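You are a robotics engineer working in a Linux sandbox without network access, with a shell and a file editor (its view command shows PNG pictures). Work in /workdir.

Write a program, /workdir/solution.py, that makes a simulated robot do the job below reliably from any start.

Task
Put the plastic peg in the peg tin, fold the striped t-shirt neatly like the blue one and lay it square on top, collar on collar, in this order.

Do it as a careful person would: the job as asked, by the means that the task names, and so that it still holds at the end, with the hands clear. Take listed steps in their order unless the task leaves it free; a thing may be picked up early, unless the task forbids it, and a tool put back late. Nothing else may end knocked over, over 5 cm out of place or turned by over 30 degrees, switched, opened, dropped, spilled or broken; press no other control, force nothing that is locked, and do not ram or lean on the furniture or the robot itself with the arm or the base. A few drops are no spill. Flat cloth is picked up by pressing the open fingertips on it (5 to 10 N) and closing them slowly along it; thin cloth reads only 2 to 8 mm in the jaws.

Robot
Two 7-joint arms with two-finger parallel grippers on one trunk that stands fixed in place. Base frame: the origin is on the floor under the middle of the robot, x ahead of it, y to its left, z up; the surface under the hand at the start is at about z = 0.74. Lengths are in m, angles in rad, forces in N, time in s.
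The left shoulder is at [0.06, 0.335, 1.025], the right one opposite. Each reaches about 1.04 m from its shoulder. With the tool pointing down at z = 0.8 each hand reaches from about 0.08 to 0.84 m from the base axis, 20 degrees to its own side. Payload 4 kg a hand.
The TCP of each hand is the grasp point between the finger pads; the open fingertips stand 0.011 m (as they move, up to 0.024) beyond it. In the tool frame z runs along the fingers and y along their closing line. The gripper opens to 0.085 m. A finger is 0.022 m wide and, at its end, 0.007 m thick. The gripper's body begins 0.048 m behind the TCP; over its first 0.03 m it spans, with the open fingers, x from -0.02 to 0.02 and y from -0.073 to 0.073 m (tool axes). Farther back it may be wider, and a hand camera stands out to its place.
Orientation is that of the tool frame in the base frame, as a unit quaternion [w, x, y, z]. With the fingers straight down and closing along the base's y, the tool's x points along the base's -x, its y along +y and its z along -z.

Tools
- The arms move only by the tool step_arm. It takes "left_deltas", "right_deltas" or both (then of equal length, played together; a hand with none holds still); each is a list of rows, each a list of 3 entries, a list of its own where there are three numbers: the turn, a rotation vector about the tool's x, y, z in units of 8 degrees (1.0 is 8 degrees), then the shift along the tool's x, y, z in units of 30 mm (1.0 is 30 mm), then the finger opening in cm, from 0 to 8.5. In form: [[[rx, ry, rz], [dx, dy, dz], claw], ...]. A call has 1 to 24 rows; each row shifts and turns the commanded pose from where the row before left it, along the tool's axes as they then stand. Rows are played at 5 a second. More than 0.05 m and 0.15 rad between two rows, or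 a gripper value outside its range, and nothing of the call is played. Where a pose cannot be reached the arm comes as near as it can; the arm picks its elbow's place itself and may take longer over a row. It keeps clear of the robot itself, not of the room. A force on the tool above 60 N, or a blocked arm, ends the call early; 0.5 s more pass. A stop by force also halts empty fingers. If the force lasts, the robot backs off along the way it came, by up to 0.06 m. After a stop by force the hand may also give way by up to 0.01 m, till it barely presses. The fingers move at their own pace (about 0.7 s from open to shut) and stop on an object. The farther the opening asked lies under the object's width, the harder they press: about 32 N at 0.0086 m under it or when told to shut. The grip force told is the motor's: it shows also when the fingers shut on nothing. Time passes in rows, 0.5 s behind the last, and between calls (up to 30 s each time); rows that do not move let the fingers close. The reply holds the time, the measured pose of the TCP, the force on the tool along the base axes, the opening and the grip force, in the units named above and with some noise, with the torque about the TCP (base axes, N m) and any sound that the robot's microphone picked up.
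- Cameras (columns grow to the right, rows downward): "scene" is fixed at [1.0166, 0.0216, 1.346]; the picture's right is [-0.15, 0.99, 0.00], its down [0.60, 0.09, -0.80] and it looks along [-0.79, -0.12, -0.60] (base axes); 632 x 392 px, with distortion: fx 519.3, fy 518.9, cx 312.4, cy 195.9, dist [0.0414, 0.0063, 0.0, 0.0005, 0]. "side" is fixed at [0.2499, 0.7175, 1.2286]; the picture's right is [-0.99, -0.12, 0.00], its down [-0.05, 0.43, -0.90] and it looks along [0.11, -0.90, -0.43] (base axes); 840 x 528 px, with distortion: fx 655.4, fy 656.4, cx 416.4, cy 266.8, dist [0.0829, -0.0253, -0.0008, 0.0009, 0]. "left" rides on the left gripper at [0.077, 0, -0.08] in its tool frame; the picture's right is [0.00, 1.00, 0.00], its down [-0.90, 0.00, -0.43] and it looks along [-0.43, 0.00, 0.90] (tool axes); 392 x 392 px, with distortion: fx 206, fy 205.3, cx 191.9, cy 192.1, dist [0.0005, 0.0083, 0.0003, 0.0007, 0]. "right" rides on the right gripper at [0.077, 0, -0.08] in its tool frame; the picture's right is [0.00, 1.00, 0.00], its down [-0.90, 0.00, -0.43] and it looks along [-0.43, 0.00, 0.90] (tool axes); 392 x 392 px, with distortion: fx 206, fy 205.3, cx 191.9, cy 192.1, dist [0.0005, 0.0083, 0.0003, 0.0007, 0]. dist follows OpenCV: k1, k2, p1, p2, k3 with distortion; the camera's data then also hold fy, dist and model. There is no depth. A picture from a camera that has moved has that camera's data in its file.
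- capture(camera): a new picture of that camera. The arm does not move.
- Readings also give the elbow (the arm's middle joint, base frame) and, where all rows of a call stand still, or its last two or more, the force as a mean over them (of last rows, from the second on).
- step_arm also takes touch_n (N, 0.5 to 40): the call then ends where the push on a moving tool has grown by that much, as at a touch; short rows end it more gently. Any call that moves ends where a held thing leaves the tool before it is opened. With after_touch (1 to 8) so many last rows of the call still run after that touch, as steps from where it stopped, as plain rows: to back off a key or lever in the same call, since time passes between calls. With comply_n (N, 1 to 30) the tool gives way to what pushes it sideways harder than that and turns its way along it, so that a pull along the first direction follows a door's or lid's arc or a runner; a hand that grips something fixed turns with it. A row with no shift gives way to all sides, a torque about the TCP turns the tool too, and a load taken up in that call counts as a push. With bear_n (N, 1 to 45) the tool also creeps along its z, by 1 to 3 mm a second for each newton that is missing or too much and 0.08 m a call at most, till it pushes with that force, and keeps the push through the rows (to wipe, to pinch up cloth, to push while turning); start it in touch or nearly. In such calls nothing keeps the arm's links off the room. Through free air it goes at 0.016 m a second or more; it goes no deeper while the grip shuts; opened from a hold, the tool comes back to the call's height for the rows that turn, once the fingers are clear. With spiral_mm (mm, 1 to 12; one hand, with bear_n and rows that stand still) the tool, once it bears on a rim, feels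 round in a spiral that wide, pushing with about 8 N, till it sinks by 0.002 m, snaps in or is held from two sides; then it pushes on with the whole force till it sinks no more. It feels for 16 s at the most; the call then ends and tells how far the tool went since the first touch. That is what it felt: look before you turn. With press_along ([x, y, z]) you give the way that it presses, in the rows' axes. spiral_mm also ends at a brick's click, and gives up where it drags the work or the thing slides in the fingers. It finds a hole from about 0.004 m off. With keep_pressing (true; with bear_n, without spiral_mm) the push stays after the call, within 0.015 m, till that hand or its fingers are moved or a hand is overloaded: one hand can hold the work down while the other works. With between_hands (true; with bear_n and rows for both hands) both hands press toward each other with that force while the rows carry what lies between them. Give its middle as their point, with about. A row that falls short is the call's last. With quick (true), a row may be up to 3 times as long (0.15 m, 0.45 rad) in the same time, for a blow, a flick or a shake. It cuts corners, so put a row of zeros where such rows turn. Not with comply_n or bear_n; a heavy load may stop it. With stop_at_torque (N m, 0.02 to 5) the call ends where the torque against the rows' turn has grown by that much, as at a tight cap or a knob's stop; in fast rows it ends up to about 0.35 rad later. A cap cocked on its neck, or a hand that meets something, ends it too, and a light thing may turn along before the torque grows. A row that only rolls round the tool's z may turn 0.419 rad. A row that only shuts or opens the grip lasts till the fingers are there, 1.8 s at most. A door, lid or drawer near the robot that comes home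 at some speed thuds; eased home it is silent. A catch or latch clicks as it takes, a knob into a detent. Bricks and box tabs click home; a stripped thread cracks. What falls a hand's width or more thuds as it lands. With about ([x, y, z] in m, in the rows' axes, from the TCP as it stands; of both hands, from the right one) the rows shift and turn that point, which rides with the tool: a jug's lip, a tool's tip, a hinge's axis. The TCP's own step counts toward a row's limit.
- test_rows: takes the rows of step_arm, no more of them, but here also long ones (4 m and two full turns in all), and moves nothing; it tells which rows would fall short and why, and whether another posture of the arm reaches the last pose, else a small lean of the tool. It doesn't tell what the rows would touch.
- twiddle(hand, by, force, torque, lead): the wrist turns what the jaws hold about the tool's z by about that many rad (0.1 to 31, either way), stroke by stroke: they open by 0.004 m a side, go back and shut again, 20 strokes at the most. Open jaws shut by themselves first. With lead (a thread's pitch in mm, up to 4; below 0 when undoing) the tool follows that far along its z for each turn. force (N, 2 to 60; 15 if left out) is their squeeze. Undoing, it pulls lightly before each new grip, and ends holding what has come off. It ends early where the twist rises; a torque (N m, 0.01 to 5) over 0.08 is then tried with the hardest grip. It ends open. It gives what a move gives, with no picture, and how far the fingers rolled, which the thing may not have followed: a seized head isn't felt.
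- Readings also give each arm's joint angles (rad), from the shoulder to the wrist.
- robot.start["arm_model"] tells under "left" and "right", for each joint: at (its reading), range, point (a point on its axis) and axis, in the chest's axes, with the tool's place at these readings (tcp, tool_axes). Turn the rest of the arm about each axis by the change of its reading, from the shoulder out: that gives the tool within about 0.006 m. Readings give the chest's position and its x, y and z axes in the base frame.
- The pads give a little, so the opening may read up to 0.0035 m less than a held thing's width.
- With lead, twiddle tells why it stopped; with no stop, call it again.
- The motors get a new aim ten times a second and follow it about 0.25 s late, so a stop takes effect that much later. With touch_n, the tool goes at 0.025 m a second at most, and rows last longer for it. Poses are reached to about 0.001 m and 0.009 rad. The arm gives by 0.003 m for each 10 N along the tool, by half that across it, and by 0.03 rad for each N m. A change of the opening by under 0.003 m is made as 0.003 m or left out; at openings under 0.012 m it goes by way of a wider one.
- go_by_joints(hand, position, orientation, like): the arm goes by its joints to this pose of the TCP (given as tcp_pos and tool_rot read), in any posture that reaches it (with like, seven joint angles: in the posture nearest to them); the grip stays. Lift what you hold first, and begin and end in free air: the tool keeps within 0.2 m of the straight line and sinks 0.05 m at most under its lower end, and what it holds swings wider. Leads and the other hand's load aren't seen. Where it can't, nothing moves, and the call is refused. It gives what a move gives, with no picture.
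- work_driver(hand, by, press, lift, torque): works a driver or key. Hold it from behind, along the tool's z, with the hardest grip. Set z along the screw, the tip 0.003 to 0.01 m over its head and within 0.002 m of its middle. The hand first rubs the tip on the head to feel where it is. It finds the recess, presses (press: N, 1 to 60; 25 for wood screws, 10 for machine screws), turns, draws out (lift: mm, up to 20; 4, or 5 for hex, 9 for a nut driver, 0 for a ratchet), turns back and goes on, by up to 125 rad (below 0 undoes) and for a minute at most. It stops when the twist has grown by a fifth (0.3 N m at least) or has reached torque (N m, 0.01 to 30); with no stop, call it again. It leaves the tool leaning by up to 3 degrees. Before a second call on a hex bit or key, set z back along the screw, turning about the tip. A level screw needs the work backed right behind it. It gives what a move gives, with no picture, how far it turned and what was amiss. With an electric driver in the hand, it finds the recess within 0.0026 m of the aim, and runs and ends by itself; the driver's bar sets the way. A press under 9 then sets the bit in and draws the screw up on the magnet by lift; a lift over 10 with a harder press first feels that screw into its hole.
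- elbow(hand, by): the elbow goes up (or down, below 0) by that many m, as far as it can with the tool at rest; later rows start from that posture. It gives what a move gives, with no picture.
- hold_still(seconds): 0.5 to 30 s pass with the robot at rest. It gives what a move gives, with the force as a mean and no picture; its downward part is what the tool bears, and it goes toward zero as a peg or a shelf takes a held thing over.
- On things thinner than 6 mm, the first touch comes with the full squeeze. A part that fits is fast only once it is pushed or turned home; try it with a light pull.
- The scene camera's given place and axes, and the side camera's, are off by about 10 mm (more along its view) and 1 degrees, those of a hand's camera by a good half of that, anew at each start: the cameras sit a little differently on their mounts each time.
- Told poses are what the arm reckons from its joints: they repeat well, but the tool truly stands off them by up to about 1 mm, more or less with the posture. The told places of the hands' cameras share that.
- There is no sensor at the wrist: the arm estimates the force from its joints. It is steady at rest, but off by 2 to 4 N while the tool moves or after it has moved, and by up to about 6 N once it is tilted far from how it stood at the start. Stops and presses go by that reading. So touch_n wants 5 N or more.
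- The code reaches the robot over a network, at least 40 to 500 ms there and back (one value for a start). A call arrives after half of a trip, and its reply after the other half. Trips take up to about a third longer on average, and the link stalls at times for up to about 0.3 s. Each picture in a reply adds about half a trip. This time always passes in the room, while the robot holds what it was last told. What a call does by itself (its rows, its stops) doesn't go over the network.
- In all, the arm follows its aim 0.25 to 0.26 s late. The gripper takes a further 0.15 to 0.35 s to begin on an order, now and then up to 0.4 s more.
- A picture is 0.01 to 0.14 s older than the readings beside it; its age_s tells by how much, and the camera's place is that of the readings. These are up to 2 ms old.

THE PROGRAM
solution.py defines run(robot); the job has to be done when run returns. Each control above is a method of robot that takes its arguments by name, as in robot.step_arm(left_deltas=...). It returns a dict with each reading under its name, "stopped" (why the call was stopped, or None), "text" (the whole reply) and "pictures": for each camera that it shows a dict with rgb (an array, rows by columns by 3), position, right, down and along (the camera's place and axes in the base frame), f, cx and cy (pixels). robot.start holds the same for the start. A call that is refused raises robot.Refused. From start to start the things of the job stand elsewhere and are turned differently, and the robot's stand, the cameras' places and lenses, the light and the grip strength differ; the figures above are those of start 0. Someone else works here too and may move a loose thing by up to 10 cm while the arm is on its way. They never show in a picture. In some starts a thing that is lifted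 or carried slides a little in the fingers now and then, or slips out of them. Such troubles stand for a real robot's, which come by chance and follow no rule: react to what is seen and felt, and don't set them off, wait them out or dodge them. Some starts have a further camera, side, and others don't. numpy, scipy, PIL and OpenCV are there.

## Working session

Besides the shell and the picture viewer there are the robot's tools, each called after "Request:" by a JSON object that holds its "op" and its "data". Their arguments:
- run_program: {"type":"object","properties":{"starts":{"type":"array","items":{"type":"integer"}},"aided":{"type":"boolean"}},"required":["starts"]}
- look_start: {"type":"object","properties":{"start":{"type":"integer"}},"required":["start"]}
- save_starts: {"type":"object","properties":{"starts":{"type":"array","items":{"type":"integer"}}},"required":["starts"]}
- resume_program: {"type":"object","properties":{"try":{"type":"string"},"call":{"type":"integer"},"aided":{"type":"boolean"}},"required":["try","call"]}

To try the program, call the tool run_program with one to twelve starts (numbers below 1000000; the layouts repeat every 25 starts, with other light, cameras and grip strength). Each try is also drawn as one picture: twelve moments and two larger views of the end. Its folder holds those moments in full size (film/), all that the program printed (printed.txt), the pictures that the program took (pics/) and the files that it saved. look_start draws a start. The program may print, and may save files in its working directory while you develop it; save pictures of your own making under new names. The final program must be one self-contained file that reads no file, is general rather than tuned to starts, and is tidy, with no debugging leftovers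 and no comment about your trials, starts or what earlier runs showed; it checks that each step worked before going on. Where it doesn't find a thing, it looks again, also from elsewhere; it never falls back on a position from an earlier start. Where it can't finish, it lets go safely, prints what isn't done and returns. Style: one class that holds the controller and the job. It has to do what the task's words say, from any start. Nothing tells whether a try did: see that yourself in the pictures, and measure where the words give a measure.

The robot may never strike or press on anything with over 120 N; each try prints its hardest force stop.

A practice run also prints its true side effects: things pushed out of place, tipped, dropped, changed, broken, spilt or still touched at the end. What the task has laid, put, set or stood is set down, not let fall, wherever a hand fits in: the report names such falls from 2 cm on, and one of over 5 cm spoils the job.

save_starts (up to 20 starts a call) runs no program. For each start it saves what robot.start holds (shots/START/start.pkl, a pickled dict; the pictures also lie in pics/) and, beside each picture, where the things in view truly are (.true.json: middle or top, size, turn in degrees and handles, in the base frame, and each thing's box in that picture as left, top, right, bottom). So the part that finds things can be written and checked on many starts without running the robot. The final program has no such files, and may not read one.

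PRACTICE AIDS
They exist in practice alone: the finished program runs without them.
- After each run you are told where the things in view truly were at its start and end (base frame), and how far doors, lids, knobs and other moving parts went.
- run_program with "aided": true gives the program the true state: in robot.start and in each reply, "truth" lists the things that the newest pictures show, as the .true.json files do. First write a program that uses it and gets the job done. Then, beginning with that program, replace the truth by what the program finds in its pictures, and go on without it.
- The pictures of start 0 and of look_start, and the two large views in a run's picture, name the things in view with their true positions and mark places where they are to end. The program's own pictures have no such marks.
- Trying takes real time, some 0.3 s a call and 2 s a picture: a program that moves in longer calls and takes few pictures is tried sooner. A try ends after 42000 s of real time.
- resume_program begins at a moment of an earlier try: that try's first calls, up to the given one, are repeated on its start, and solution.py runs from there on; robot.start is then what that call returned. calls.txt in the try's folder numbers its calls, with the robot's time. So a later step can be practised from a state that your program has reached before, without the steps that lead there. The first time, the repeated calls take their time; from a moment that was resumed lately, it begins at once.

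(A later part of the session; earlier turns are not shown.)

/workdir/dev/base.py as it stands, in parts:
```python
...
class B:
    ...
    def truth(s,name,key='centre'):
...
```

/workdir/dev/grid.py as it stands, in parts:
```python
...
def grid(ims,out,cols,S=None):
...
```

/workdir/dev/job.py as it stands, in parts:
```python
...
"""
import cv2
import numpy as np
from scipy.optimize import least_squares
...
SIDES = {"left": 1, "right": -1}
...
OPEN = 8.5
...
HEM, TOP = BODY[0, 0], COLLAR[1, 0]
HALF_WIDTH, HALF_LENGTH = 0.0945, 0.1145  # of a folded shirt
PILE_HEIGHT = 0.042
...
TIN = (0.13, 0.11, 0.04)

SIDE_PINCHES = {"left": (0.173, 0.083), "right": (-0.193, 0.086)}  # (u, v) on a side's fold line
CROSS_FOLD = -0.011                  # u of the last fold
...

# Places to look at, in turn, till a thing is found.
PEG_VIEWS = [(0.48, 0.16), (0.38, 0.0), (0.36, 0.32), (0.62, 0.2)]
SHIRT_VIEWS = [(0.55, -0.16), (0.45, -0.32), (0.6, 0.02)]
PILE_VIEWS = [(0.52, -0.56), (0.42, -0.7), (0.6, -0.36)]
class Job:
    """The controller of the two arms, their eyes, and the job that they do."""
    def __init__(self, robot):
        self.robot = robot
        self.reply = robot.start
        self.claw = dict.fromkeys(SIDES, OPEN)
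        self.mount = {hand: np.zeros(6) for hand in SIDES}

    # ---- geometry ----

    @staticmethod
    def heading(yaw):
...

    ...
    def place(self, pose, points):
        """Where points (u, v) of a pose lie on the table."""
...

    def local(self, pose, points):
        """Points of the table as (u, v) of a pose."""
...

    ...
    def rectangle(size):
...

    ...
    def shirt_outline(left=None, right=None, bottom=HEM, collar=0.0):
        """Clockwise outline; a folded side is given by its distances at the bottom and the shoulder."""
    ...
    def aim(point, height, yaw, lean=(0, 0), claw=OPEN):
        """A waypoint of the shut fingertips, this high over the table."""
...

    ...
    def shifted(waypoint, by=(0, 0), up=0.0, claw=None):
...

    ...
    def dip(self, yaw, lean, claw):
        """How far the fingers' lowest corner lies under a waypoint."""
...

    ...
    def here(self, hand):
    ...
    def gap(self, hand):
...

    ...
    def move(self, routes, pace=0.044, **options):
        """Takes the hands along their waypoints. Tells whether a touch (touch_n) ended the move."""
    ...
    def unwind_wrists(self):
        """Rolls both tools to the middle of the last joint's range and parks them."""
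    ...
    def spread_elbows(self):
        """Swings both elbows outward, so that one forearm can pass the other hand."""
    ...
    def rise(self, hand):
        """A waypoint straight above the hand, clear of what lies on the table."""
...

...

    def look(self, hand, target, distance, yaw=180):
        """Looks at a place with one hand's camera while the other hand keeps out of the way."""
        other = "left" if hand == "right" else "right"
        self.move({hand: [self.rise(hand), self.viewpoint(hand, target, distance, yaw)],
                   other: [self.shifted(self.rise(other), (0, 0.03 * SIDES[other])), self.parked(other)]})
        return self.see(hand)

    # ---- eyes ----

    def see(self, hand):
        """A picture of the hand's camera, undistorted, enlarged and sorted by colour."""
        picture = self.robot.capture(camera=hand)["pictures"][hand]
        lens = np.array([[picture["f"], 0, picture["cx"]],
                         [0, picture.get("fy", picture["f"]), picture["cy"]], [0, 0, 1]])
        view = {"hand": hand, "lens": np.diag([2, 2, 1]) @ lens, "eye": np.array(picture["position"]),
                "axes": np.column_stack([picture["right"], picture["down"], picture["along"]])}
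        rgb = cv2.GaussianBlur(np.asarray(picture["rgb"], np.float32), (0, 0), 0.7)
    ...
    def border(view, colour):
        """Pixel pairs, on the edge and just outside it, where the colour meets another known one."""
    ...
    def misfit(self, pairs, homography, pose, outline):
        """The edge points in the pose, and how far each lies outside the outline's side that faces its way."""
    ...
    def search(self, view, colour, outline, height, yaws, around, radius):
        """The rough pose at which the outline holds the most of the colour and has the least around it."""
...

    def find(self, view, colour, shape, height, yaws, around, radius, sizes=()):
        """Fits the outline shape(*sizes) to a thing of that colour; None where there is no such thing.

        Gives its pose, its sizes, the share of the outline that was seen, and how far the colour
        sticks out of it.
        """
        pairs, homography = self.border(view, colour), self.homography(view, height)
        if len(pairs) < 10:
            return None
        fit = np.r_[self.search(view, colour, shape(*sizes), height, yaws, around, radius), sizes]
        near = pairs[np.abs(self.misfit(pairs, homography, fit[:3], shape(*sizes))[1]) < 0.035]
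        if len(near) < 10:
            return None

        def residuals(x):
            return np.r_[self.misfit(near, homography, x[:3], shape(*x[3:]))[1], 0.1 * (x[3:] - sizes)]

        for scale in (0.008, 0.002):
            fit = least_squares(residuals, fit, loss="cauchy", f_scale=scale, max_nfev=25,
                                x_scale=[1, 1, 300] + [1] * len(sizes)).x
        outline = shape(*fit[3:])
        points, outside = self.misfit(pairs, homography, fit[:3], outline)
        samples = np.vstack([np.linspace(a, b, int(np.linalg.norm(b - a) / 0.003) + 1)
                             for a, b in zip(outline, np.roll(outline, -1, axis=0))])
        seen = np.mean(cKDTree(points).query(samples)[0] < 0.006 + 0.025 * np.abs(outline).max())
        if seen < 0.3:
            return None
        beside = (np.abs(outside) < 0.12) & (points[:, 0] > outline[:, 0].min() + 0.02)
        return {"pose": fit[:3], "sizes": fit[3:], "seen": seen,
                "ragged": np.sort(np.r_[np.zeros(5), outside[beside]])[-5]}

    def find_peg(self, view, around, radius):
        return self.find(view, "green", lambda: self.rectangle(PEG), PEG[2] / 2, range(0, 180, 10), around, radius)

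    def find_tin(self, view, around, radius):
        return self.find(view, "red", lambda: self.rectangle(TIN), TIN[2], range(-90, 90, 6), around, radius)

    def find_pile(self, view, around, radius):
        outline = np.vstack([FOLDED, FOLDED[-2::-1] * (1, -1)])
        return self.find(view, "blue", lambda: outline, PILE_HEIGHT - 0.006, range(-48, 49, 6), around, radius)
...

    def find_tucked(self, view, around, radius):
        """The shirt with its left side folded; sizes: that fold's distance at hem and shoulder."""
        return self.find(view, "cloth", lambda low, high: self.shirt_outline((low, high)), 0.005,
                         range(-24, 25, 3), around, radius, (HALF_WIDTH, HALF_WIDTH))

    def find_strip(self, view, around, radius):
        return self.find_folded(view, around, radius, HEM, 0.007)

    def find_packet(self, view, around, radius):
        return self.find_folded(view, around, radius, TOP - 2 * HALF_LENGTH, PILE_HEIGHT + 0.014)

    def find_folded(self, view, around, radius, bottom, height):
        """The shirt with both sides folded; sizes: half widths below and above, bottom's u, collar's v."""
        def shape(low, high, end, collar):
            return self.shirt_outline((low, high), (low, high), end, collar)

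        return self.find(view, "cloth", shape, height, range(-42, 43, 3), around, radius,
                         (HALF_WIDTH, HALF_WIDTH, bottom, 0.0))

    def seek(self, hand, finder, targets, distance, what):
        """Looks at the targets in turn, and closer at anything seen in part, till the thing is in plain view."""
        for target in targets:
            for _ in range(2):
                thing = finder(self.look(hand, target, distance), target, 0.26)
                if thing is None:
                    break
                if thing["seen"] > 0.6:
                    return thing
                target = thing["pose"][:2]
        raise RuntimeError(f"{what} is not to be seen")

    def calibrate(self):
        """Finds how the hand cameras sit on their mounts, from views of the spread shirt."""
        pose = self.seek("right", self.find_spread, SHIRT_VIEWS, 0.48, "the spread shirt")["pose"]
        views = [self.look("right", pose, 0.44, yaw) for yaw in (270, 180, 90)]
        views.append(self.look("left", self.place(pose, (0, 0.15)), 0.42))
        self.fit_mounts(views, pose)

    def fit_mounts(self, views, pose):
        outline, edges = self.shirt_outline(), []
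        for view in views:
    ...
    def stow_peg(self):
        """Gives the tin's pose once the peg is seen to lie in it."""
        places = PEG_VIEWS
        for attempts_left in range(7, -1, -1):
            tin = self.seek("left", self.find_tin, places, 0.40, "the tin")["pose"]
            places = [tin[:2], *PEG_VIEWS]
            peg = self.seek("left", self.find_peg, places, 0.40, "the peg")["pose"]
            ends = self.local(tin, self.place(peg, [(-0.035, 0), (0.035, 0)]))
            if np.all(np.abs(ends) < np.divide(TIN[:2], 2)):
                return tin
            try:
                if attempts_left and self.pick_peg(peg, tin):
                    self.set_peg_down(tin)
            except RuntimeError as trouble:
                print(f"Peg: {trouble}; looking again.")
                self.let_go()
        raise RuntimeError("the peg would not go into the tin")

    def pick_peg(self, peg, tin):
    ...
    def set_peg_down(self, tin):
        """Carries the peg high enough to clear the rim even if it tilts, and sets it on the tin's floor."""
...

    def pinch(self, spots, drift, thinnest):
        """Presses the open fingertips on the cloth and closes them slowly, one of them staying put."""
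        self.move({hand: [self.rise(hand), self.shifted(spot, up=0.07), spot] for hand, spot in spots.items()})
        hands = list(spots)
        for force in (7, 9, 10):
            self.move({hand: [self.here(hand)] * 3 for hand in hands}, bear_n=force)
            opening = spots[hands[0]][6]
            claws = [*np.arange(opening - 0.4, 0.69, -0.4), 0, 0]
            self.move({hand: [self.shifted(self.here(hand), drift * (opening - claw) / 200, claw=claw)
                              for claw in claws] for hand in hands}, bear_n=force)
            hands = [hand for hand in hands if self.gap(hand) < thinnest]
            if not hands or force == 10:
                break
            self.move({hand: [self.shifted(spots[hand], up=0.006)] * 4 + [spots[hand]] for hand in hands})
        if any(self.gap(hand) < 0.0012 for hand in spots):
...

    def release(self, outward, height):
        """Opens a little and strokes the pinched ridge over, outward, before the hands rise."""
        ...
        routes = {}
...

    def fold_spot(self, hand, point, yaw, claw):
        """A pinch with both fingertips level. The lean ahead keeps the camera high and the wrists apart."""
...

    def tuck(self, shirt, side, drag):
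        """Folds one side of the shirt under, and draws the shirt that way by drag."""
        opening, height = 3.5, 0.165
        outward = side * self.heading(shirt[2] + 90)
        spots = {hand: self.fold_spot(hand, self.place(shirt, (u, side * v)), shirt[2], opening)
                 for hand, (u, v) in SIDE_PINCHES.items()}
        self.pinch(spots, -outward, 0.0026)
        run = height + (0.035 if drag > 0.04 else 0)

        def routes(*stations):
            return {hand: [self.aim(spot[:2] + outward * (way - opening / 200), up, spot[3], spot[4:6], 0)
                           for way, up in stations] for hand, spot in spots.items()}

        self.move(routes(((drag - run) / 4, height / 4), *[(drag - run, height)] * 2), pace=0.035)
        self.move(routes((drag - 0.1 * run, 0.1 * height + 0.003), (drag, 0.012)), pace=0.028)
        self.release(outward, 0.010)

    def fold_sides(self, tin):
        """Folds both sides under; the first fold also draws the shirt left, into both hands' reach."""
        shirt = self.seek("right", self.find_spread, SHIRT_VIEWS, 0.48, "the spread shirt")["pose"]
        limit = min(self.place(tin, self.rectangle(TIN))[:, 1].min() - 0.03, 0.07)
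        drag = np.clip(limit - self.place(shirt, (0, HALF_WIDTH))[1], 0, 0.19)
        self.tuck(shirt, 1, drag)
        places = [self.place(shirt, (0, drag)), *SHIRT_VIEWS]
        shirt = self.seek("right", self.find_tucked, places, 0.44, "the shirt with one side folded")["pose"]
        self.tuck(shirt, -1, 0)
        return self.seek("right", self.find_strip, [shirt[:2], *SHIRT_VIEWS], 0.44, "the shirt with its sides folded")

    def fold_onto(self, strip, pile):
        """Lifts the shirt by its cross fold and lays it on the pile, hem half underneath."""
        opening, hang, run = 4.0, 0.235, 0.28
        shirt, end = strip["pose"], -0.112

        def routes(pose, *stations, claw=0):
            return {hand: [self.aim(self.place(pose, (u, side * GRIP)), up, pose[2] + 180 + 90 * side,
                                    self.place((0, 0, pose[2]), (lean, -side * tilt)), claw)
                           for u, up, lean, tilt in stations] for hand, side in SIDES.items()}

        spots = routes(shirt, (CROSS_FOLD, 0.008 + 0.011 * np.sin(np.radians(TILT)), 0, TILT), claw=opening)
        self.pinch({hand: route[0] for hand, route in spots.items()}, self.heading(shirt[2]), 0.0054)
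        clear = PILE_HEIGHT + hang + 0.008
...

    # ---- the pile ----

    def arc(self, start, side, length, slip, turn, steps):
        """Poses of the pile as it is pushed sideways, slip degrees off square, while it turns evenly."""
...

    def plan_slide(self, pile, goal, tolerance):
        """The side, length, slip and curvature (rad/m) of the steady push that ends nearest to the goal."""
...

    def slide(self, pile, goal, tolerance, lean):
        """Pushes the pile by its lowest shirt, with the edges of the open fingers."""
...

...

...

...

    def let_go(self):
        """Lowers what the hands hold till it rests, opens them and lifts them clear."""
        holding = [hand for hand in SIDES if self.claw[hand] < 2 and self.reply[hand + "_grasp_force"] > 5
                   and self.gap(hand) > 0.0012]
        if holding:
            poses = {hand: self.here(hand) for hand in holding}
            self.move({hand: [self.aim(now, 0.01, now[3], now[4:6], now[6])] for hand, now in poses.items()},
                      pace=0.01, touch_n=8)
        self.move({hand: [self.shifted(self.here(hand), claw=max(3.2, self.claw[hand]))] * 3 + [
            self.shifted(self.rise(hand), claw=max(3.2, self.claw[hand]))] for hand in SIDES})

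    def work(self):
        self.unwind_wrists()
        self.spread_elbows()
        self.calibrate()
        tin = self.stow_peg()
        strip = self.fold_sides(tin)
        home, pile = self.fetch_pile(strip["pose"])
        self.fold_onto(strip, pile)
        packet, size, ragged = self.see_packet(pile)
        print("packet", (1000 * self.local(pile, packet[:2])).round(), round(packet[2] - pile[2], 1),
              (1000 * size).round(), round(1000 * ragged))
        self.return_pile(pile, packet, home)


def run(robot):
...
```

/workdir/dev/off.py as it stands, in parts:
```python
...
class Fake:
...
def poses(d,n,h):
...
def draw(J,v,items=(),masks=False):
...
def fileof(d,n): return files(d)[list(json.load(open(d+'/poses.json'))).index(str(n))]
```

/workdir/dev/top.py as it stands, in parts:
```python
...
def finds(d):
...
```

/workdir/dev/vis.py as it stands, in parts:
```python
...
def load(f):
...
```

```bash
cd /workdir; ls shots | tr '\n' ' '; ls shots/16 shots/16/pics; cat > dev/moved2.py <<'E'
import json,glob,numpy as np,os
for d in sorted(glob.glob('/workdir/runs/01[1-9]*')+glob.glob('/workdir/runs/02*')):
    n=int(d.split('start')[1]); T=[]
    if os.path.exists(d+'/truth.jsonl'):
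        for l in open(d+'/truth.jsonl'):
            x=json.loads(l); t=x if isinstance(x,list) else x.get('truth')
            if t and isinstance(t[0],dict): T.append(t)
            elif t and isinstance(t[-1],list): T.append(t[-1])
    elif os.path.exists(d+'/poses.json'): T=[p.get('truth') for p in json.load(open(d+'/poses.json')).values() if p.get('truth')]
    if not T: continue
    S={}
    for f in glob.glob(f'/workdir/shots/{n%25}/pics/*.true.json'):
        j=json.load(open(f)); j=j if isinstance(j,list) else j.get('things',j.get('truth'))
        for x in j: S[x['name']]=np.array(x.get('centre',x.get('top'))[:2])
    first={}
    for t in T:
        for x in t: first.setdefault(x['name'],np.array(x.get('centre',x.get('top',[0,0]))[:2]))
    print(os.path.basename(d),{k:round(100*np.linalg.norm(first[k]-S[k]),1) for k in first if k in S and np.linalg.norm(first[k]-S[k])>.004})
E
python3 dev/moved2.py
```

```text
0 1 10 11 12 13 14 15 16 17 18 19 2 20 21 22 23 24 25 26 27 28 29 3 30 31 32 33 34 35 36 37 38 39 4 5 6 7 8 9 shots/16:
pics
start.pkl

shots/16/pics:
000_left.json
000_left.png
000_left.true.json
000_right.json
000_right.png
000_right.true.json
000_scene.json
000_scene.png
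000_scene.true.json
000_side.json
000_side.png
000_side.true.json
011_start14 {}
011_start2 {}
011_start3 {}
011_start6 {}
012_start50 {}
012_start51 {}
012_start54 {}
012_start55 {}
012_start57 {}
012_start58 {}
012_start59 {}
012_start60 {}
012_start61 {}
012_start62 {}
012_start63 {}
013_start65 {}
013_start66 {}
013_start67 {}
013_start68 {}
013_start69 {}
013_start70 {}
013_start71 {}
013_start72 {}
013_start73 {}
013_start74 {}
019_start100 {}
019_start106 {}
019_start111 {}
019_start114 {}
019_start120 {}
021_start16 {}
021_start19 {}
021_start22 {}
021_start27 {}
021_start28 {}
021_start38 {}
```

```bash
cd /workdir/dev; grep -h "cloth" ../runs/019_start120/log.txt | cut -c1-200; grep -h -i "stop" ../runs/0*/calls.txt | sed 's/[0-9.]\+/N/g' | cut -c1-160 | sort | uniq -c | sort -rn | head -5; grep -h -i -E "left the|leaves|no longer|slipped|lost" ../runs/0*/*.txt | sed 's/[0-9.]\+/N/g' | cut -c1-200| sort | uniq -c | sort -rn | head -5
cat > t1.py <<'E'
from top import *
d='../runs/019_start120'; F=[f for f in finds(d) if len(f[2]['sizes'])==4][0]; n=F[0]
J=job.Job(Fake()); P=json.load(open(d+'/poses.json'))[str(n)]; J.mount={k:np.array(v) for k,v in P['mount'].items()}
v=see(J,fileof(d,n)); r=J.find_strip(v,F[2]['pose'],.26); print(r); s=r['sizes']
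o=J.shirt_outline(s[:2],s[:2],s[2],s[3])
grid([draw(J,v,[(r,o,.007)]),draw(J,v,[(r,o,.007)],True)],'m.png',2)
E
python3 t1.py
```

```text
    6 cloth {'pose': [0.526, -0.218, 2.998], 'sizes': [], 'seen': 0.917, 'ragged': 0.002}
    33 cloth {'pose': [0.531, -0.215, 3.086], 'sizes': [], 'seen': 0.932, 'ragged': 0.004}
    45 cloth {'pose': [0.525, -0.049, 4.203], 'sizes': [0.083, 0.08], 'seen': 0.956, 'ragged': 0.005}
    57 cloth {'pose': [0.52, -0.061, 3.874], 'sizes': [0.073, 0.066, -0.214, 0.001], 'seen': 0.631, 'ragged': 0.021}
    86 cloth {'pose': [0.346, -0.285, -4.39], 'sizes': [0.078, 0.109, 0.023, -0.005], 'seen': 1.0, 'ragged': 0.004}
    92 cloth {'pose': [0.296, -0.655, 8.958], 'sizes': [0.077, 0.11, 0.027, -0.003], 'seen': 0.992, 'ragged': 0.004}
      2 stopped in row N (right hand): the held thing left the tool; the commanded pose is now the measured one
      2 stopped in row N (left hand): the held thing left the tool; the commanded pose is now the measured one
      2 N [N] stow_peg/set_peg_down l:[N, N, N] [N, N, N] F[N, N, -N] gapN gN stopped in row N (left hand): the held thing left the tool; the commanded pose is now the measured one
      2 FAILED RuntimeError('a move was stopped: stopped in row N (right hand): the held thing left the tool; the commanded pose is now the measured one') ['run:N', 'work:N', 'return_pile:N', 'slide:N', 'move
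      1 peg a move was stopped: stopped in row N (left hand): the held thing left the tool; the commanded pose is now the measured one {'left': ([N, N, N, N, N, N, N], [N, N, N, N, -N, N, N])} clock: N
{'pose': array([ 0.51774792, -0.05665005,  4.11891553]), 'sizes': array([ 0.08115136,  0.08124129, -0.20982777, -0.00328122]), 'seen': np.float64(1.0), 'ragged': np.float64(0.005082096587401148)}
```

View /workdir/dev/m.png

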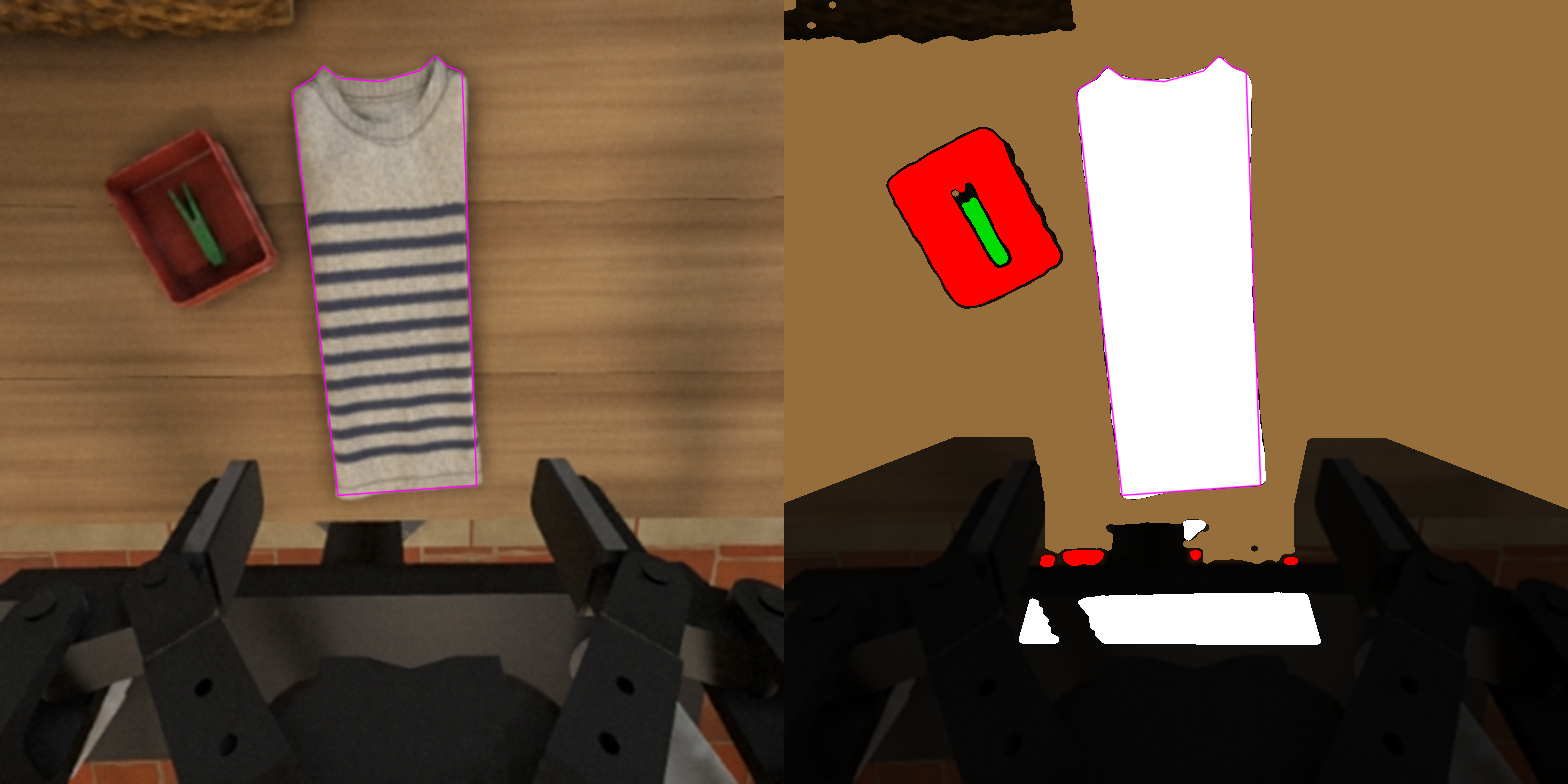

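```bash
cd /workdir/runs; for d in 019* 021*; do echo -n "$d "; grep -E "fold_onto( |/pinch)" $d/log.txt | grep -E "gap[0-9]\." | sed -E 's/.*gap([0-9.]+) g([0-9.]+) r:.*gap([0-9.]+) g([0-9.]+).*/\1@\2,\3@\4/' | tr '\n' ' '; echo; done; for d in 019* 021*; do echo -n "$d "; grep -E "tuck " $d/log.txt | sed -E 's/.*gap([0-9.]+) g([0-9.]+) r:.*gap([0-9.]+) g([0-9.]+).*/\1@\2,\3@\4/' | sed -n '2p;4p' | tr '\n' ' '; echo; done
```

```text
019_start100 8.4@4.5,8.8@10.9 4.4@38.3,7.6@6.7 4.4@38.4,7.6@6.5 4.4@38.2,7.6@6.2 
019_start106 6.5@23.9,6.1@24.2 5.1@37.3,5.5@22.6 5.1@36.5,5.5@22.6 5.1@36.9,5.5@22.2 
019_start111 8.4@5.4,5.9@26.2 5.6@34.8,5.9@25.0 5.6@34.8,5.9@24.7 5.6@34.7,5.6@24.3 
019_start114 6.8@17.7,8.4@5.5 5.9@16.2,7.1@2.5 5.9@15.8,4.7@23.5 5.6@16.0,4.7@22.9 
019_start120 4.8@22.2,5.6@21.2 71 [136.7] fold_onto/pinch l:[0.532, 0.005, 0.745] [274, 0, 0] F[-2.8, -1.5, 10.3] gap5.2 g34.8  74 [142.0] fold_onto/pinch l:[0.532, 0.006, 0.744] [274, 0, 0] F[-4.0, -0.5, 9.3] gap8.8 g5.1  4.8@29.3,4.8@35.1 4.8@29.1,4.8@34.8 4.8@28.4,4.4@34.3 
021_start16 6.5@16.0,6.7@12.9 6.0@14.8,6.5@11.8 6.0@15.4,6.5@11.7 6.0@14.6,6.5@11.9 
021_start19 7.5@13.5,7.5@15.2 6.8@11.6,6.8@13.3 6.8@11.6,6.8@13.6 6.8@10.9,6.8@13.6 
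021_start22 8.3@7.6,7.9@6.8 4.7@41.4,4.7@42.0 4.7@40.7,4.7@41.9 4.7@40.7,4.7@41.4 
021_start27 8.3@4.7,6.1@33.6 4.8@35.8,6.1@32.3 4.8@34.6,5.8@32.1 4.8@35.1,5.8@31.8 
021_start28 8.5@5.6,5.6@24.5 5.2@30.2,4.9@23.5 5.2@29.8,4.9@22.5 5.2@29.9,4.3@21.0 
021_start38 6.8@14.7,6.8@16.7 6.4@13.6,6.4@15.7 6.0@13.3,6.0@15.8 6.0@12.9,6.0@15.9 
019_start100 2.8@43.7,3.2@43.7 3.2@43.7,3.2@43.9 
019_start106 2.9@37.1,3.6@36.5 2.9@36.8,3.2@36.5 
019_start111 2.8@37.9,3.7@37.7 2.8@33.3,3.7@37.0 
019_start114 3.7@22.9,4.0@22.6 4.3@22.6,4.0@19.6 
019_start120 3.2@32.8,3.2@32.4 2.8@24.6,3.6@32.0 
021_start16 3.2@19.7,3.6@21.7 3.2@18.6,4.0@21.8 
021_start19 3.6@20.6,3.6@20.9 3.1@20.7,5.2@3.1 
021_start22 3.6@5.8,4.3@13.8 2.9@33.2,4.3@8.4 
021_start27 2.9@43.5,3.2@44.3 3.2@15.9,3.8@11.2 
021_start28 2.9@32.0,2.9@32.3 2.9@29.7,3.2@30.9 
021_start38 2.8@21.4,3.6@21.9 3.2@21.8,3.6@21.7 
```

```bash
cd /workdir/dev; cp job.py job_021b.py; python3 - <<'E'
s=open('job.py').read()
def rep(a,b,n=1):
    global s
    assert s.count(a)>=1,a
    if n==1: assert s.count(a)==1,a
    s=s.replace(a,b)
def between(a,b,new):
    global s
    i=s.index(a); j=s.index(b,i) if b else len(s)
    s=s[:i]+new+s[j:]

rep('import cv2\n','from contextlib import contextmanager\n\nimport cv2\n')
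between('SIDE_PINCHES =','# Places to look at','''# The side folds: each hand's (u, v) on the line. The lines close in towards the shoulders, which
# spread again when the shirt hangs; both lie a little to the right, since the second fold shifts the first.
SIDE_PINCHES = {"left": (0.173, 0.079), "right": (-0.193, 0.098)}
SIDE_BIAS = -0.004
# The cross fold: the left hand's (u, v) on the line, and the u on the pile at which the fingers stop.
CROSS_PINCH = (0.004, 0.047)
CROSS_END = -0.092
PINCH_TILT, CARRY_TILT = 10, 28      # the fingers point inward, which keeps the side folds shut
CROSS_OPENING = 4.0

''')
rep('''        self.mount = {hand: np.zeros(6) for hand in SIDES}
''','''        self.mount = {hand: np.zeros(6) for hand in SIDES}
        self.pile = None   # the pile's pose when last seen
        self.home = None   # its pose before it was slid
        self.cover = None  # its pose in that of the shirt that hides it
''')
rep('''    # ---- eyes ----
''','''    def let_go(self):
        """Lowers what the hands hold till it rests, opens them and lifts them clear."""
        holding = {hand: self.here(hand) for hand in SIDES if self.claw[hand] < 2 and self.gap(hand) > 0.0012}
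        if holding:
            self.move({hand: [self.aim(now, 0.01, now[3], now[4:6], now[6])] for hand, now in holding.items()},
                      pace=0.01, touch_n=8)
        claws = {hand: max(3.2, self.claw[hand]) for hand in SIDES}
        self.move({hand: [self.shifted(self.here(hand), claw=claw)] * 4 + [self.shifted(self.rise(hand), claw=claw)]
                   for hand, claw in claws.items()})

    @contextmanager
    def guarded(self):
        """Outlasts trouble in what it encloses: the trouble is told and the hands let go."""
        troubles = (RuntimeError, self.robot.Refused)
        try:
            yield
        except troubles as trouble:
            print(f"Trouble: {trouble}.")
            try:
                self.let_go()
            except troubles as further:
                print(f"Trouble in letting go: {further}.")

    # ---- eyes ----
''')
between('    def find(self, view','    def find_peg','''    def find(self, view, colour, shape, height, yaws, around, radius, sizes=()):
        """Fits the outline shape(*sizes) to a thing of that colour; None where there is no such thing.

        Gives its pose and outline, the share of that which was seen, how far the colour sticks out
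        of it (ragged), and how far the colour reaches to each side of the thing's middle line.
        """
        pairs, homography = self.border(view, colour), self.homography(view, height)
        if len(pairs) < 10:
            return None

        def residuals(x, near):
            return np.r_[self.misfit(near, homography, x[:3], shape(*x[3:]))[1], 0.1 * (x[3:] - sizes)]

        fit = np.r_[self.search(view, colour, shape(*sizes), height, yaws, around, radius), sizes]
        for scale in (0.012, 0.005, 0.002):
            near = pairs[np.abs(self.misfit(pairs, homography, fit[:3], shape(*fit[3:]))[1]) < 0.035]
            if len(near) < 10:
                return None
            fit = least_squares(residuals, fit, loss="cauchy", f_scale=scale, max_nfev=25, args=(near,),
                                x_scale=[1, 1, 300] + [1] * len(sizes)).x
        outline = shape(*fit[3:])
        points, outside = self.misfit(pairs, homography, fit[:3], outline)
        samples = np.vstack([np.linspace(a, b, int(np.linalg.norm(b - a) / 0.003) + 1)
                             for a, b in zip(outline, np.roll(outline, -1, axis=0))])
        seen = np.mean(cKDTree(points).query(samples)[0] < 0.006 + 0.025 * np.abs(outline).max())
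        if seen < 0.3:
            return None
        columns, rows = pairs[:, 0].astype(int).T
        blobs = cv2.connectedComponents(view["masks"][colour])[1][rows, columns]
        own = blobs == np.bincount(blobs, np.abs(outside) < 0.01).argmax()
        own &= points[:, 0] > outline[:, 0].min() + 0.02

        def farthest(distances):
            return np.sort(np.r_[np.zeros(5), distances[own]])[-5]

        return {"colour": colour, "height": height, "pose": fit[:3], "outline": outline, "seen": seen,
                "ragged": farthest(outside), "reach": {side: farthest(side * points[:, 1]) for side in (1, -1)}}

''')
between('    def find_tucked','    def calibrate','''    def find_tucked(self, view, around, radius):
        """The shirt with its left side folded; fitted: that fold's distance at hem and shoulder."""
        return self.find(view, "cloth", lambda low, high: self.shirt_outline((low, high)), 0.005,
                         range(-30, 31, 3), around, radius, (0.088, 0.088))

    def find_folded(self, view, around, radius, bottom=HEM, height=0.007):
        """The shirt with both sides folded; fitted: half widths below and above, bottom's u, collar's v."""
        def shape(low, high, end, collar):
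            return self.shirt_outline((low, high), (low, high), end, collar)

        return self.find(view, "cloth", shape, height, range(-42, 43, 3), around, radius, (0.088, 0.088, bottom, 0.0))

    def find_shirt(self, view, around, radius):
        """The shirt on the table, with as many sides folded as fits it best."""
        fits = [finder(view, around, radius) for finder in (self.find_spread, self.find_tucked, self.find_folded)]
        return max(filter(None, fits), key=lambda fit: fit["seen"] - 3 * fit["ragged"], default=None)

    def find_packet(self, view, around, radius):
        """The finished shirt on the pile."""
        return self.find_folded(view, around, radius, TOP - 2 * HALF_LENGTH, PILE_HEIGHT + 0.014)

    def seek(self, hand, finder, targets, distance, what):
        """Looks at the targets in turn, and straight at anything seen in part, till the thing is in plain view."""
        for target in targets:
            for enough in (0.7, 0.55):
                thing = finder(self.look(hand, target, distance), target, 0.26)
                if thing is None:
                    break
                if thing["seen"] > enough:
                    return thing
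                target = self.place(thing["pose"], thing["outline"].mean(axis=0))
        raise RuntimeError(f"{what} is not to be seen")

    def confirm(self, thing, what):
        """Makes sure, with the right hand close over it, that a thing still lies where it was found."""
        view = self.see("right")
        outside = self.misfit(self.border(view, thing["colour"]), self.homography(view, thing["height"]),
                              thing["pose"], thing["outline"])[1]
        nearby = np.abs(outside[np.abs(outside) < 0.11])
        if len(nearby) > 30 and np.mean(nearby < 0.015) < 0.4:
            raise RuntimeError(f"{what} has been moved")

''')
between('            try:\n                if attempts_left and self.pick_peg','        raise RuntimeError("the peg would not go','''            with self.guarded():
                if attempts_left and self.pick_peg(peg, tin):
                    self.set_peg_down(tin)
''')
between('    def pinch(self','    def release','''    def pinch(self, shirt, spots, drift, thinnest):
        """Presses the open fingertips on the cloth and closes them slowly, one of them staying put."""
        self.move({hand: [self.rise(hand), self.shifted(spot, up=0.07)] for hand, spot in spots.items()})
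        self.confirm(shirt, "the shirt")
        self.move({hand: [spot] * 2 for hand, spot in spots.items()})
        hands = list(spots)
        for force in (7, 9, 10):
            self.move({hand: [self.here(hand)] * 3 for hand in hands}, bear_n=force)
            opening = spots[hands[0]][6]
            claws = [*np.arange(opening - 0.4, 0.69, -0.4), 0, 0, 0]
            self.move({hand: [self.shifted(self.here(hand), drift * (opening - claw) / 200, claw=claw)
                              for claw in claws] for hand in hands}, bear_n=force)
            hands = [hand for hand in hands if self.gap(hand) < thinnest]
            if not hands or force == 10:
                break
            self.move({hand: [self.shifted(spots[hand], up=0.006)] * 4 + [spots[hand]] for hand in hands})
        self.check_hold()

    def check_hold(self):
        if any(self.gap(hand) < 0.0012 for hand in SIDES):
            raise RuntimeError("a hand holds no cloth")

''')
between('    def tuck(self','    # ---- the pile','''    def tuck(self, shirt, side, drag):
        """Folds one side of the shirt under, and draws the shirt that way by drag."""
        opening, height, pose = 3.5, 0.165, shirt["pose"]
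        outward = side * self.heading(pose[2] + 90)
        spots = {hand: self.fold_spot(hand, self.place(pose, (u, side * v + SIDE_BIAS)), pose[2], opening)
                 for hand, (u, v) in SIDE_PINCHES.items()}
        self.pinch(shirt, spots, -outward, 0.0024)
        run = height + (0.035 if drag > 0.04 else 0)

        def routes(*stations):
            return {hand: [self.aim(spot[:2] + outward * (way - opening / 200), up, spot[3], spot[4:6], 0)
                           for way, up in stations] for hand, spot in spots.items()}

        try:
            self.move(routes(((drag - run) / 4, height / 4), *[(drag - run, height)] * 2), pace=0.035)
            self.move(routes((drag - 0.1 * run, 0.1 * height + 0.003), (drag, 0.012)), pace=0.028)
        except RuntimeError as trouble:
            print(f"Trouble: {trouble}; laying down what is still held.")
            self.move(routes((drag, 0.012)), pace=0.028)
        self.release(outward, 0.010)

    def fold_sides(self, tin):
        """Gives the shirt once both sides are seen to be folded. The first fold also draws it left, to the tin."""
        limit = min(self.place(tin, self.rectangle(TIN))[:, 1].min() - 0.03, 0.07)
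        places = SHIRT_VIEWS
        for attempts_left in range(6, -1, -1):
            shirt = self.seek("right", self.find_shirt, places, 0.47, "the shirt")
            loose = [side for side, reach in shirt["reach"].items() if reach > HALF_WIDTH + 0.03]
            if not loose:
                return shirt
            room = limit - self.place(shirt["pose"], (0, HALF_WIDTH))[1]
            drag = np.clip(room, 0, 0.19) if loose[0] == 1 else 0
            places = [self.place(shirt["pose"], (0, drag)), *SHIRT_VIEWS]
            with self.guarded():
                if attempts_left:
                    self.tuck(shirt, loose[0], drag)
        raise RuntimeError("the shirt's sides would not fold")

    def fold_across(self, shirt):
        """Lifts the shirt by its cross fold and lays it on the pile, hem half underneath."""
        hang, run, (fold, spread) = 0.235, 0.28, CROSS_PINCH
        clear = PILE_HEIGHT + hang + 0.008

        def routes(pose, *stations, claw=0):
            return {hand: [self.aim(self.place(pose, (u, side * spread)), up, pose[2] + 180 + 90 * side,
                                    self.place((0, 0, pose[2]), (lean, -side * tilt)), claw)
                           for u, up, lean, tilt in stations] for hand, side in SIDES.items()}

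        spots = routes(shirt["pose"], (fold, 0.01, 0, PINCH_TILT), claw=CROSS_OPENING)
        self.pinch(shirt, {hand: route[0] for hand, route in spots.items()}, self.heading(shirt["pose"][2]), 0.0038)
        self.move(routes(shirt["pose"], (fold + 0.06, 0.05, 0, CARRY_TILT), (fold + 0.2, hang, 25, CARRY_TILT),
                         (fold + 0.2, clear, 30, CARRY_TILT)), pace=0.04)
        self.move(routes(self.pile, *[(CROSS_END + run, clear, 35, CARRY_TILT)] * 4), pace=0.028)
        self.check_hold()
        self.move(routes(self.pile, (CROSS_END + run - 0.008, PILE_HEIGHT + hang, 35, CARRY_TILT),
                         (CROSS_END + run / 2, PILE_HEIGHT + hang / 2, 30, CARRY_TILT),
                         (CROSS_END + 0.024, PILE_HEIGHT + 0.032, 25, PINCH_TILT),
                         (CROSS_END, PILE_HEIGHT + 0.02, 25, PINCH_TILT)), pace=0.03)
        self.release(-self.heading(self.pile[2]), PILE_HEIGHT + 0.018)

    def lay_on_pile(self, shirt):
        """Gives the finished shirt once it is seen on the pile; tries again while it still lies on the table."""
        for _ in range(3):
            self.fetch_pile(shirt["pose"])
            with self.guarded():
                self.fold_across(shirt)
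            packet = self.find_packet(self.look("right", self.pile, 0.40), self.pile, 0.12)
            if packet and packet["seen"] > 0.7 and np.all(np.abs(self.corners(packet)) < 0.17):
                self.cover = np.r_[self.local(packet["pose"], self.pile[:2]), self.pile[2] - packet["pose"][2]]
                return packet
            shirt = self.seek("right", self.find_folded, [shirt["pose"][:2], *SHIRT_VIEWS], 0.47, "the shirt")
            if shirt["ragged"] > 0.03 or shirt["outline"][0, 0] > HEM + 0.04:
                raise RuntimeError("the shirt has fallen out of its folds")
        raise RuntimeError("the shirt would not go onto the pile")

    def corners(self, packet):
        """The least and the greatest (u, v) of the finished shirt on the pile."""
        outline = self.local(self.pile, self.place(packet["pose"], packet["outline"]))
        return np.array([outline.min(axis=0), outline.max(axis=0)])

    def check_neat(self, packet):
        low, high = self.corners(packet) - np.outer((-1, 1), (HALF_LENGTH, HALF_WIDTH))
        edges, size = np.abs([low, high]).max(), np.abs(high - low).max()
        turn = abs(packet["pose"][2] - self.pile[2])
        print(f"The shirt is within {100 * size:.1f} cm of the pile's size, {100 * edges:.1f} cm of its edges and "
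              f"{turn:.0f} degrees of square; {100 * packet['ragged']:.1f} cm stick out.")
        if max(edges, size) > 0.025 or turn > 10 or packet["ragged"] > 0.015:
            raise RuntimeError("the shirt does not lie neatly")

''')
between('    def slide(self',None,'''    def slide(self, top, goal, tolerance, lean):
        """Pushes the pile, of which top was seen, by its lowest shirt with the edges of the open fingers."""
        side, length, slip, curvature = self.plan_slide(self.pile, goal, tolerance)
        poses = self.arc(self.pile, side, length, slip, np.degrees(length * curvature), int(length / 0.04) + 1)
        along = side * (0.012 * curvature + HALF_WIDTH * np.tan(np.radians(slip)))
        across = HALF_WIDTH + np.dot(self.heading(lean), (0.011, -0.013))

        def beside(pose, gap=0.0, up=0.0):
            yaw, tilt = pose[2] + 90, side * lean * self.heading(pose[2] + 90)
            return self.aim(self.place(pose, (along, -side * (across + gap))),
                            up + 0.0035 + self.dip(yaw, tilt, OPEN), yaw, tilt)

        self.move({"right": [beside(self.pile, 0.03, 0.14), beside(self.pile, 0.03, 0.08)]})
        self.confirm(top, "the pile")
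        if self.move({"right": [beside(self.pile, 0.03)]}, pace=0.01, touch_n=12):
            raise RuntimeError("the fingers met something beside the pile")
        if self.home is None:
            self.home = self.pile
        self.move({"right": [beside(pose) for pose in poses]}, pace=0.02)
        self.move({"right": [beside(poses[-1], 0.025), beside(poses[-1], 0.03, 0.12)]})
        self.pile = poses[-1]

    def see_pile(self):
        """Finds the pile anew and gives what lies on top of it."""
        places = PILE_VIEWS if self.pile is None else [self.pile[:2], *PILE_VIEWS]
        finder, offset = (self.find_pile, np.zeros(3)) if self.cover is None else (self.find_packet, self.cover)
        top = self.seek("right", finder, places, 0.40, "the pile")
        self.pile = np.r_[self.place(top["pose"], offset[:2]), top["pose"][2] + offset[2]]
        return top

    def fetch_pile(self, shirt):
        """Slides the pile up to the shirt, where both hands reach it."""
        goal = np.array([max(0.52, shirt[0] - 0.11), self.place(shirt, (0, -HALF_WIDTH))[1] - 0.145, -3])
        for attempts_left in range(4, -1, -1):
            top = self.see_pile()
            if self.pile[1] > goal[1] - 0.04:
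                return
            with self.guarded():
                if attempts_left:
                    self.slide(top, goal, (0.03, 0.003, 12), 5)
        raise RuntimeError("the pile would not slide")

    def return_pile(self):
        for attempts_left in range(4, -1, -1):
            top = self.see_pile()
            if np.linalg.norm(self.pile[:2] - self.home[:2]) < 0.03 and abs(self.pile[2] - self.home[2]) < 20:
                return
            with self.guarded():
                if attempts_left:
                    self.slide(top, self.home, (0.004, 0.004, 4), 16)
        raise RuntimeError("the pile would not slide back to its place")

    # ---- the job ----

    def work(self):
        done = dict.fromkeys(["putting the peg in the tin", "folding the shirt and laying it neatly on the pile",
                              "sliding the pile back to its place"], False)
        peg_stowed, shirt_laid, pile_home = done
        with self.guarded():
            self.unwind_wrists()
            self.spread_elbows()
            self.calibrate()
        with self.guarded():
            tin = self.stow_peg()
            done[peg_stowed] = True
            self.check_neat(self.lay_on_pile(self.fold_sides(tin)))
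            done[shirt_laid] = True
        with self.guarded():
            if self.home is not None:
                self.return_pile()
            done[pile_home] = True
        undone = [step for step in done if not done[step]]
        print("Not done: " + "; ".join(undone) + "." if undone else "The job is done.")


def run(robot):
    Job(robot).work()
''')
open('job.py','w').write(s)
E
python3 -c "import job"; cat dry.py dry2.py
```

```text
# dry run: the cloth and pile moves are made in the air, what would be seen is made up
_Job=Job
class Job(_Job):
    air=False
    def move(s,routes,pace=0.044,**o):
        if s.air:
            o.pop('bear_n',None)
        try: return _Job.move(s,routes,pace,**o)
        except RuntimeError as e:
            print(s.stage,e,{h:(r[-1].round(2).tolist(),s.here(h).round(2).tolist()) for h,r in routes.items()},s.reply.get('text','')[:200]); return False
    def gap(s,h): return 0.006 if s.air and s.claw[h]==0 else _Job.gap(s,h)
    def seek(s,hand,finder,targets,distance,what):
        if not s.air: return _Job.seek(s,hand,finder,targets,distance,what)
        s.move({h:[s.rise(h),s.viewpoint(h,targets[0],distance) if h==hand else s.parked(h)] for h in SIDES})
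        if finder in(s.find_pile,): return {'pose':s.P}
        if finder==s.find_packet: return {'pose':np.r_[s.place(s.P,(-0.1165,0)),s.P[2]],'sizes':np.array([.09,.095,.002,0]),'ragged':0}
        return {'pose':s.S,'sizes':np.array([.088,.088,-.22,0])}
    def tuck(s,shirt,side,drag):
        s.stage=f'tuck{side}'; _Job.tuck(s,shirt,side,drag); s.S=np.r_[s.place(shirt,(0,side*drag)),shirt[2]]
    def slide(s,pile,goal,tol,lean):
        s.stage=f'slide{lean}'; side,L,b,k=s.plan_slide(pile,goal,tol); s.P=s.arc(pile,side,L,b,np.degrees(L*k),8)[-1]
        if lean<10: print('slide',np.round([L,b,k],2),s.P.round(2),end=' ')
        _Job.slide(s,pile,goal,tol,lean); s.stage='after '+s.stage
    def fold_onto(s,*a): s.stage='half'; _Job.fold_onto(s,*a)
    def rest(s,tin):
        global TABLE
        s.air=True; t=TABLE; TABLE+=s.lift
        try:
            strip=s.fold_sides(tin); home,pile=s.fetch_pile(strip['pose']); s.fold_onto(strip,pile); s.stage="look"; s.see_packet(pile); s.return_pile(pile,pile,home)
        finally: TABLE=t
        print('t',round(s.reply['clock']))
    def work(s):
        s.stage='peg'; s.lift=0.055
        s.unwind_wrists(); s.spread_elbows(); s.calibrate(); tin=s.stow_peg(); print('peg',round(s.reply['clock']),end=' ')
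        s.S=s.seek('right',s.find_spread,SHIRT_VIEWS,.48,'shirt')['pose']; s.P=s.seek('right',s.find_pile,PILE_VIEWS,.4,'pile')['pose']
        s.rest(tin)
# dry test of close grips
_J2=Job
class Job(_J2):
    def work(s):
        global TABLE,GRIP,TILT,ROLL
        s.stage='go'; s.unwind_wrists(); s.spread_elbows(); s.air=True; TABLE+=.06
        for GRIP,TILT,ROLL in((.045,10,10),(.038,13,13),(.03,18,18),(.022,22,22),(.066,0,25)):
            print(GRIP,TILT,ROLL); s.fold_onto({'pose':np.array([.5,-.02,3])},np.array([.52,-.25,-3])); s.move({h:[s.shifted(s.rise(h),(0,.04*k)),s.parked(h)] for h,k in SIDES.items()})
```

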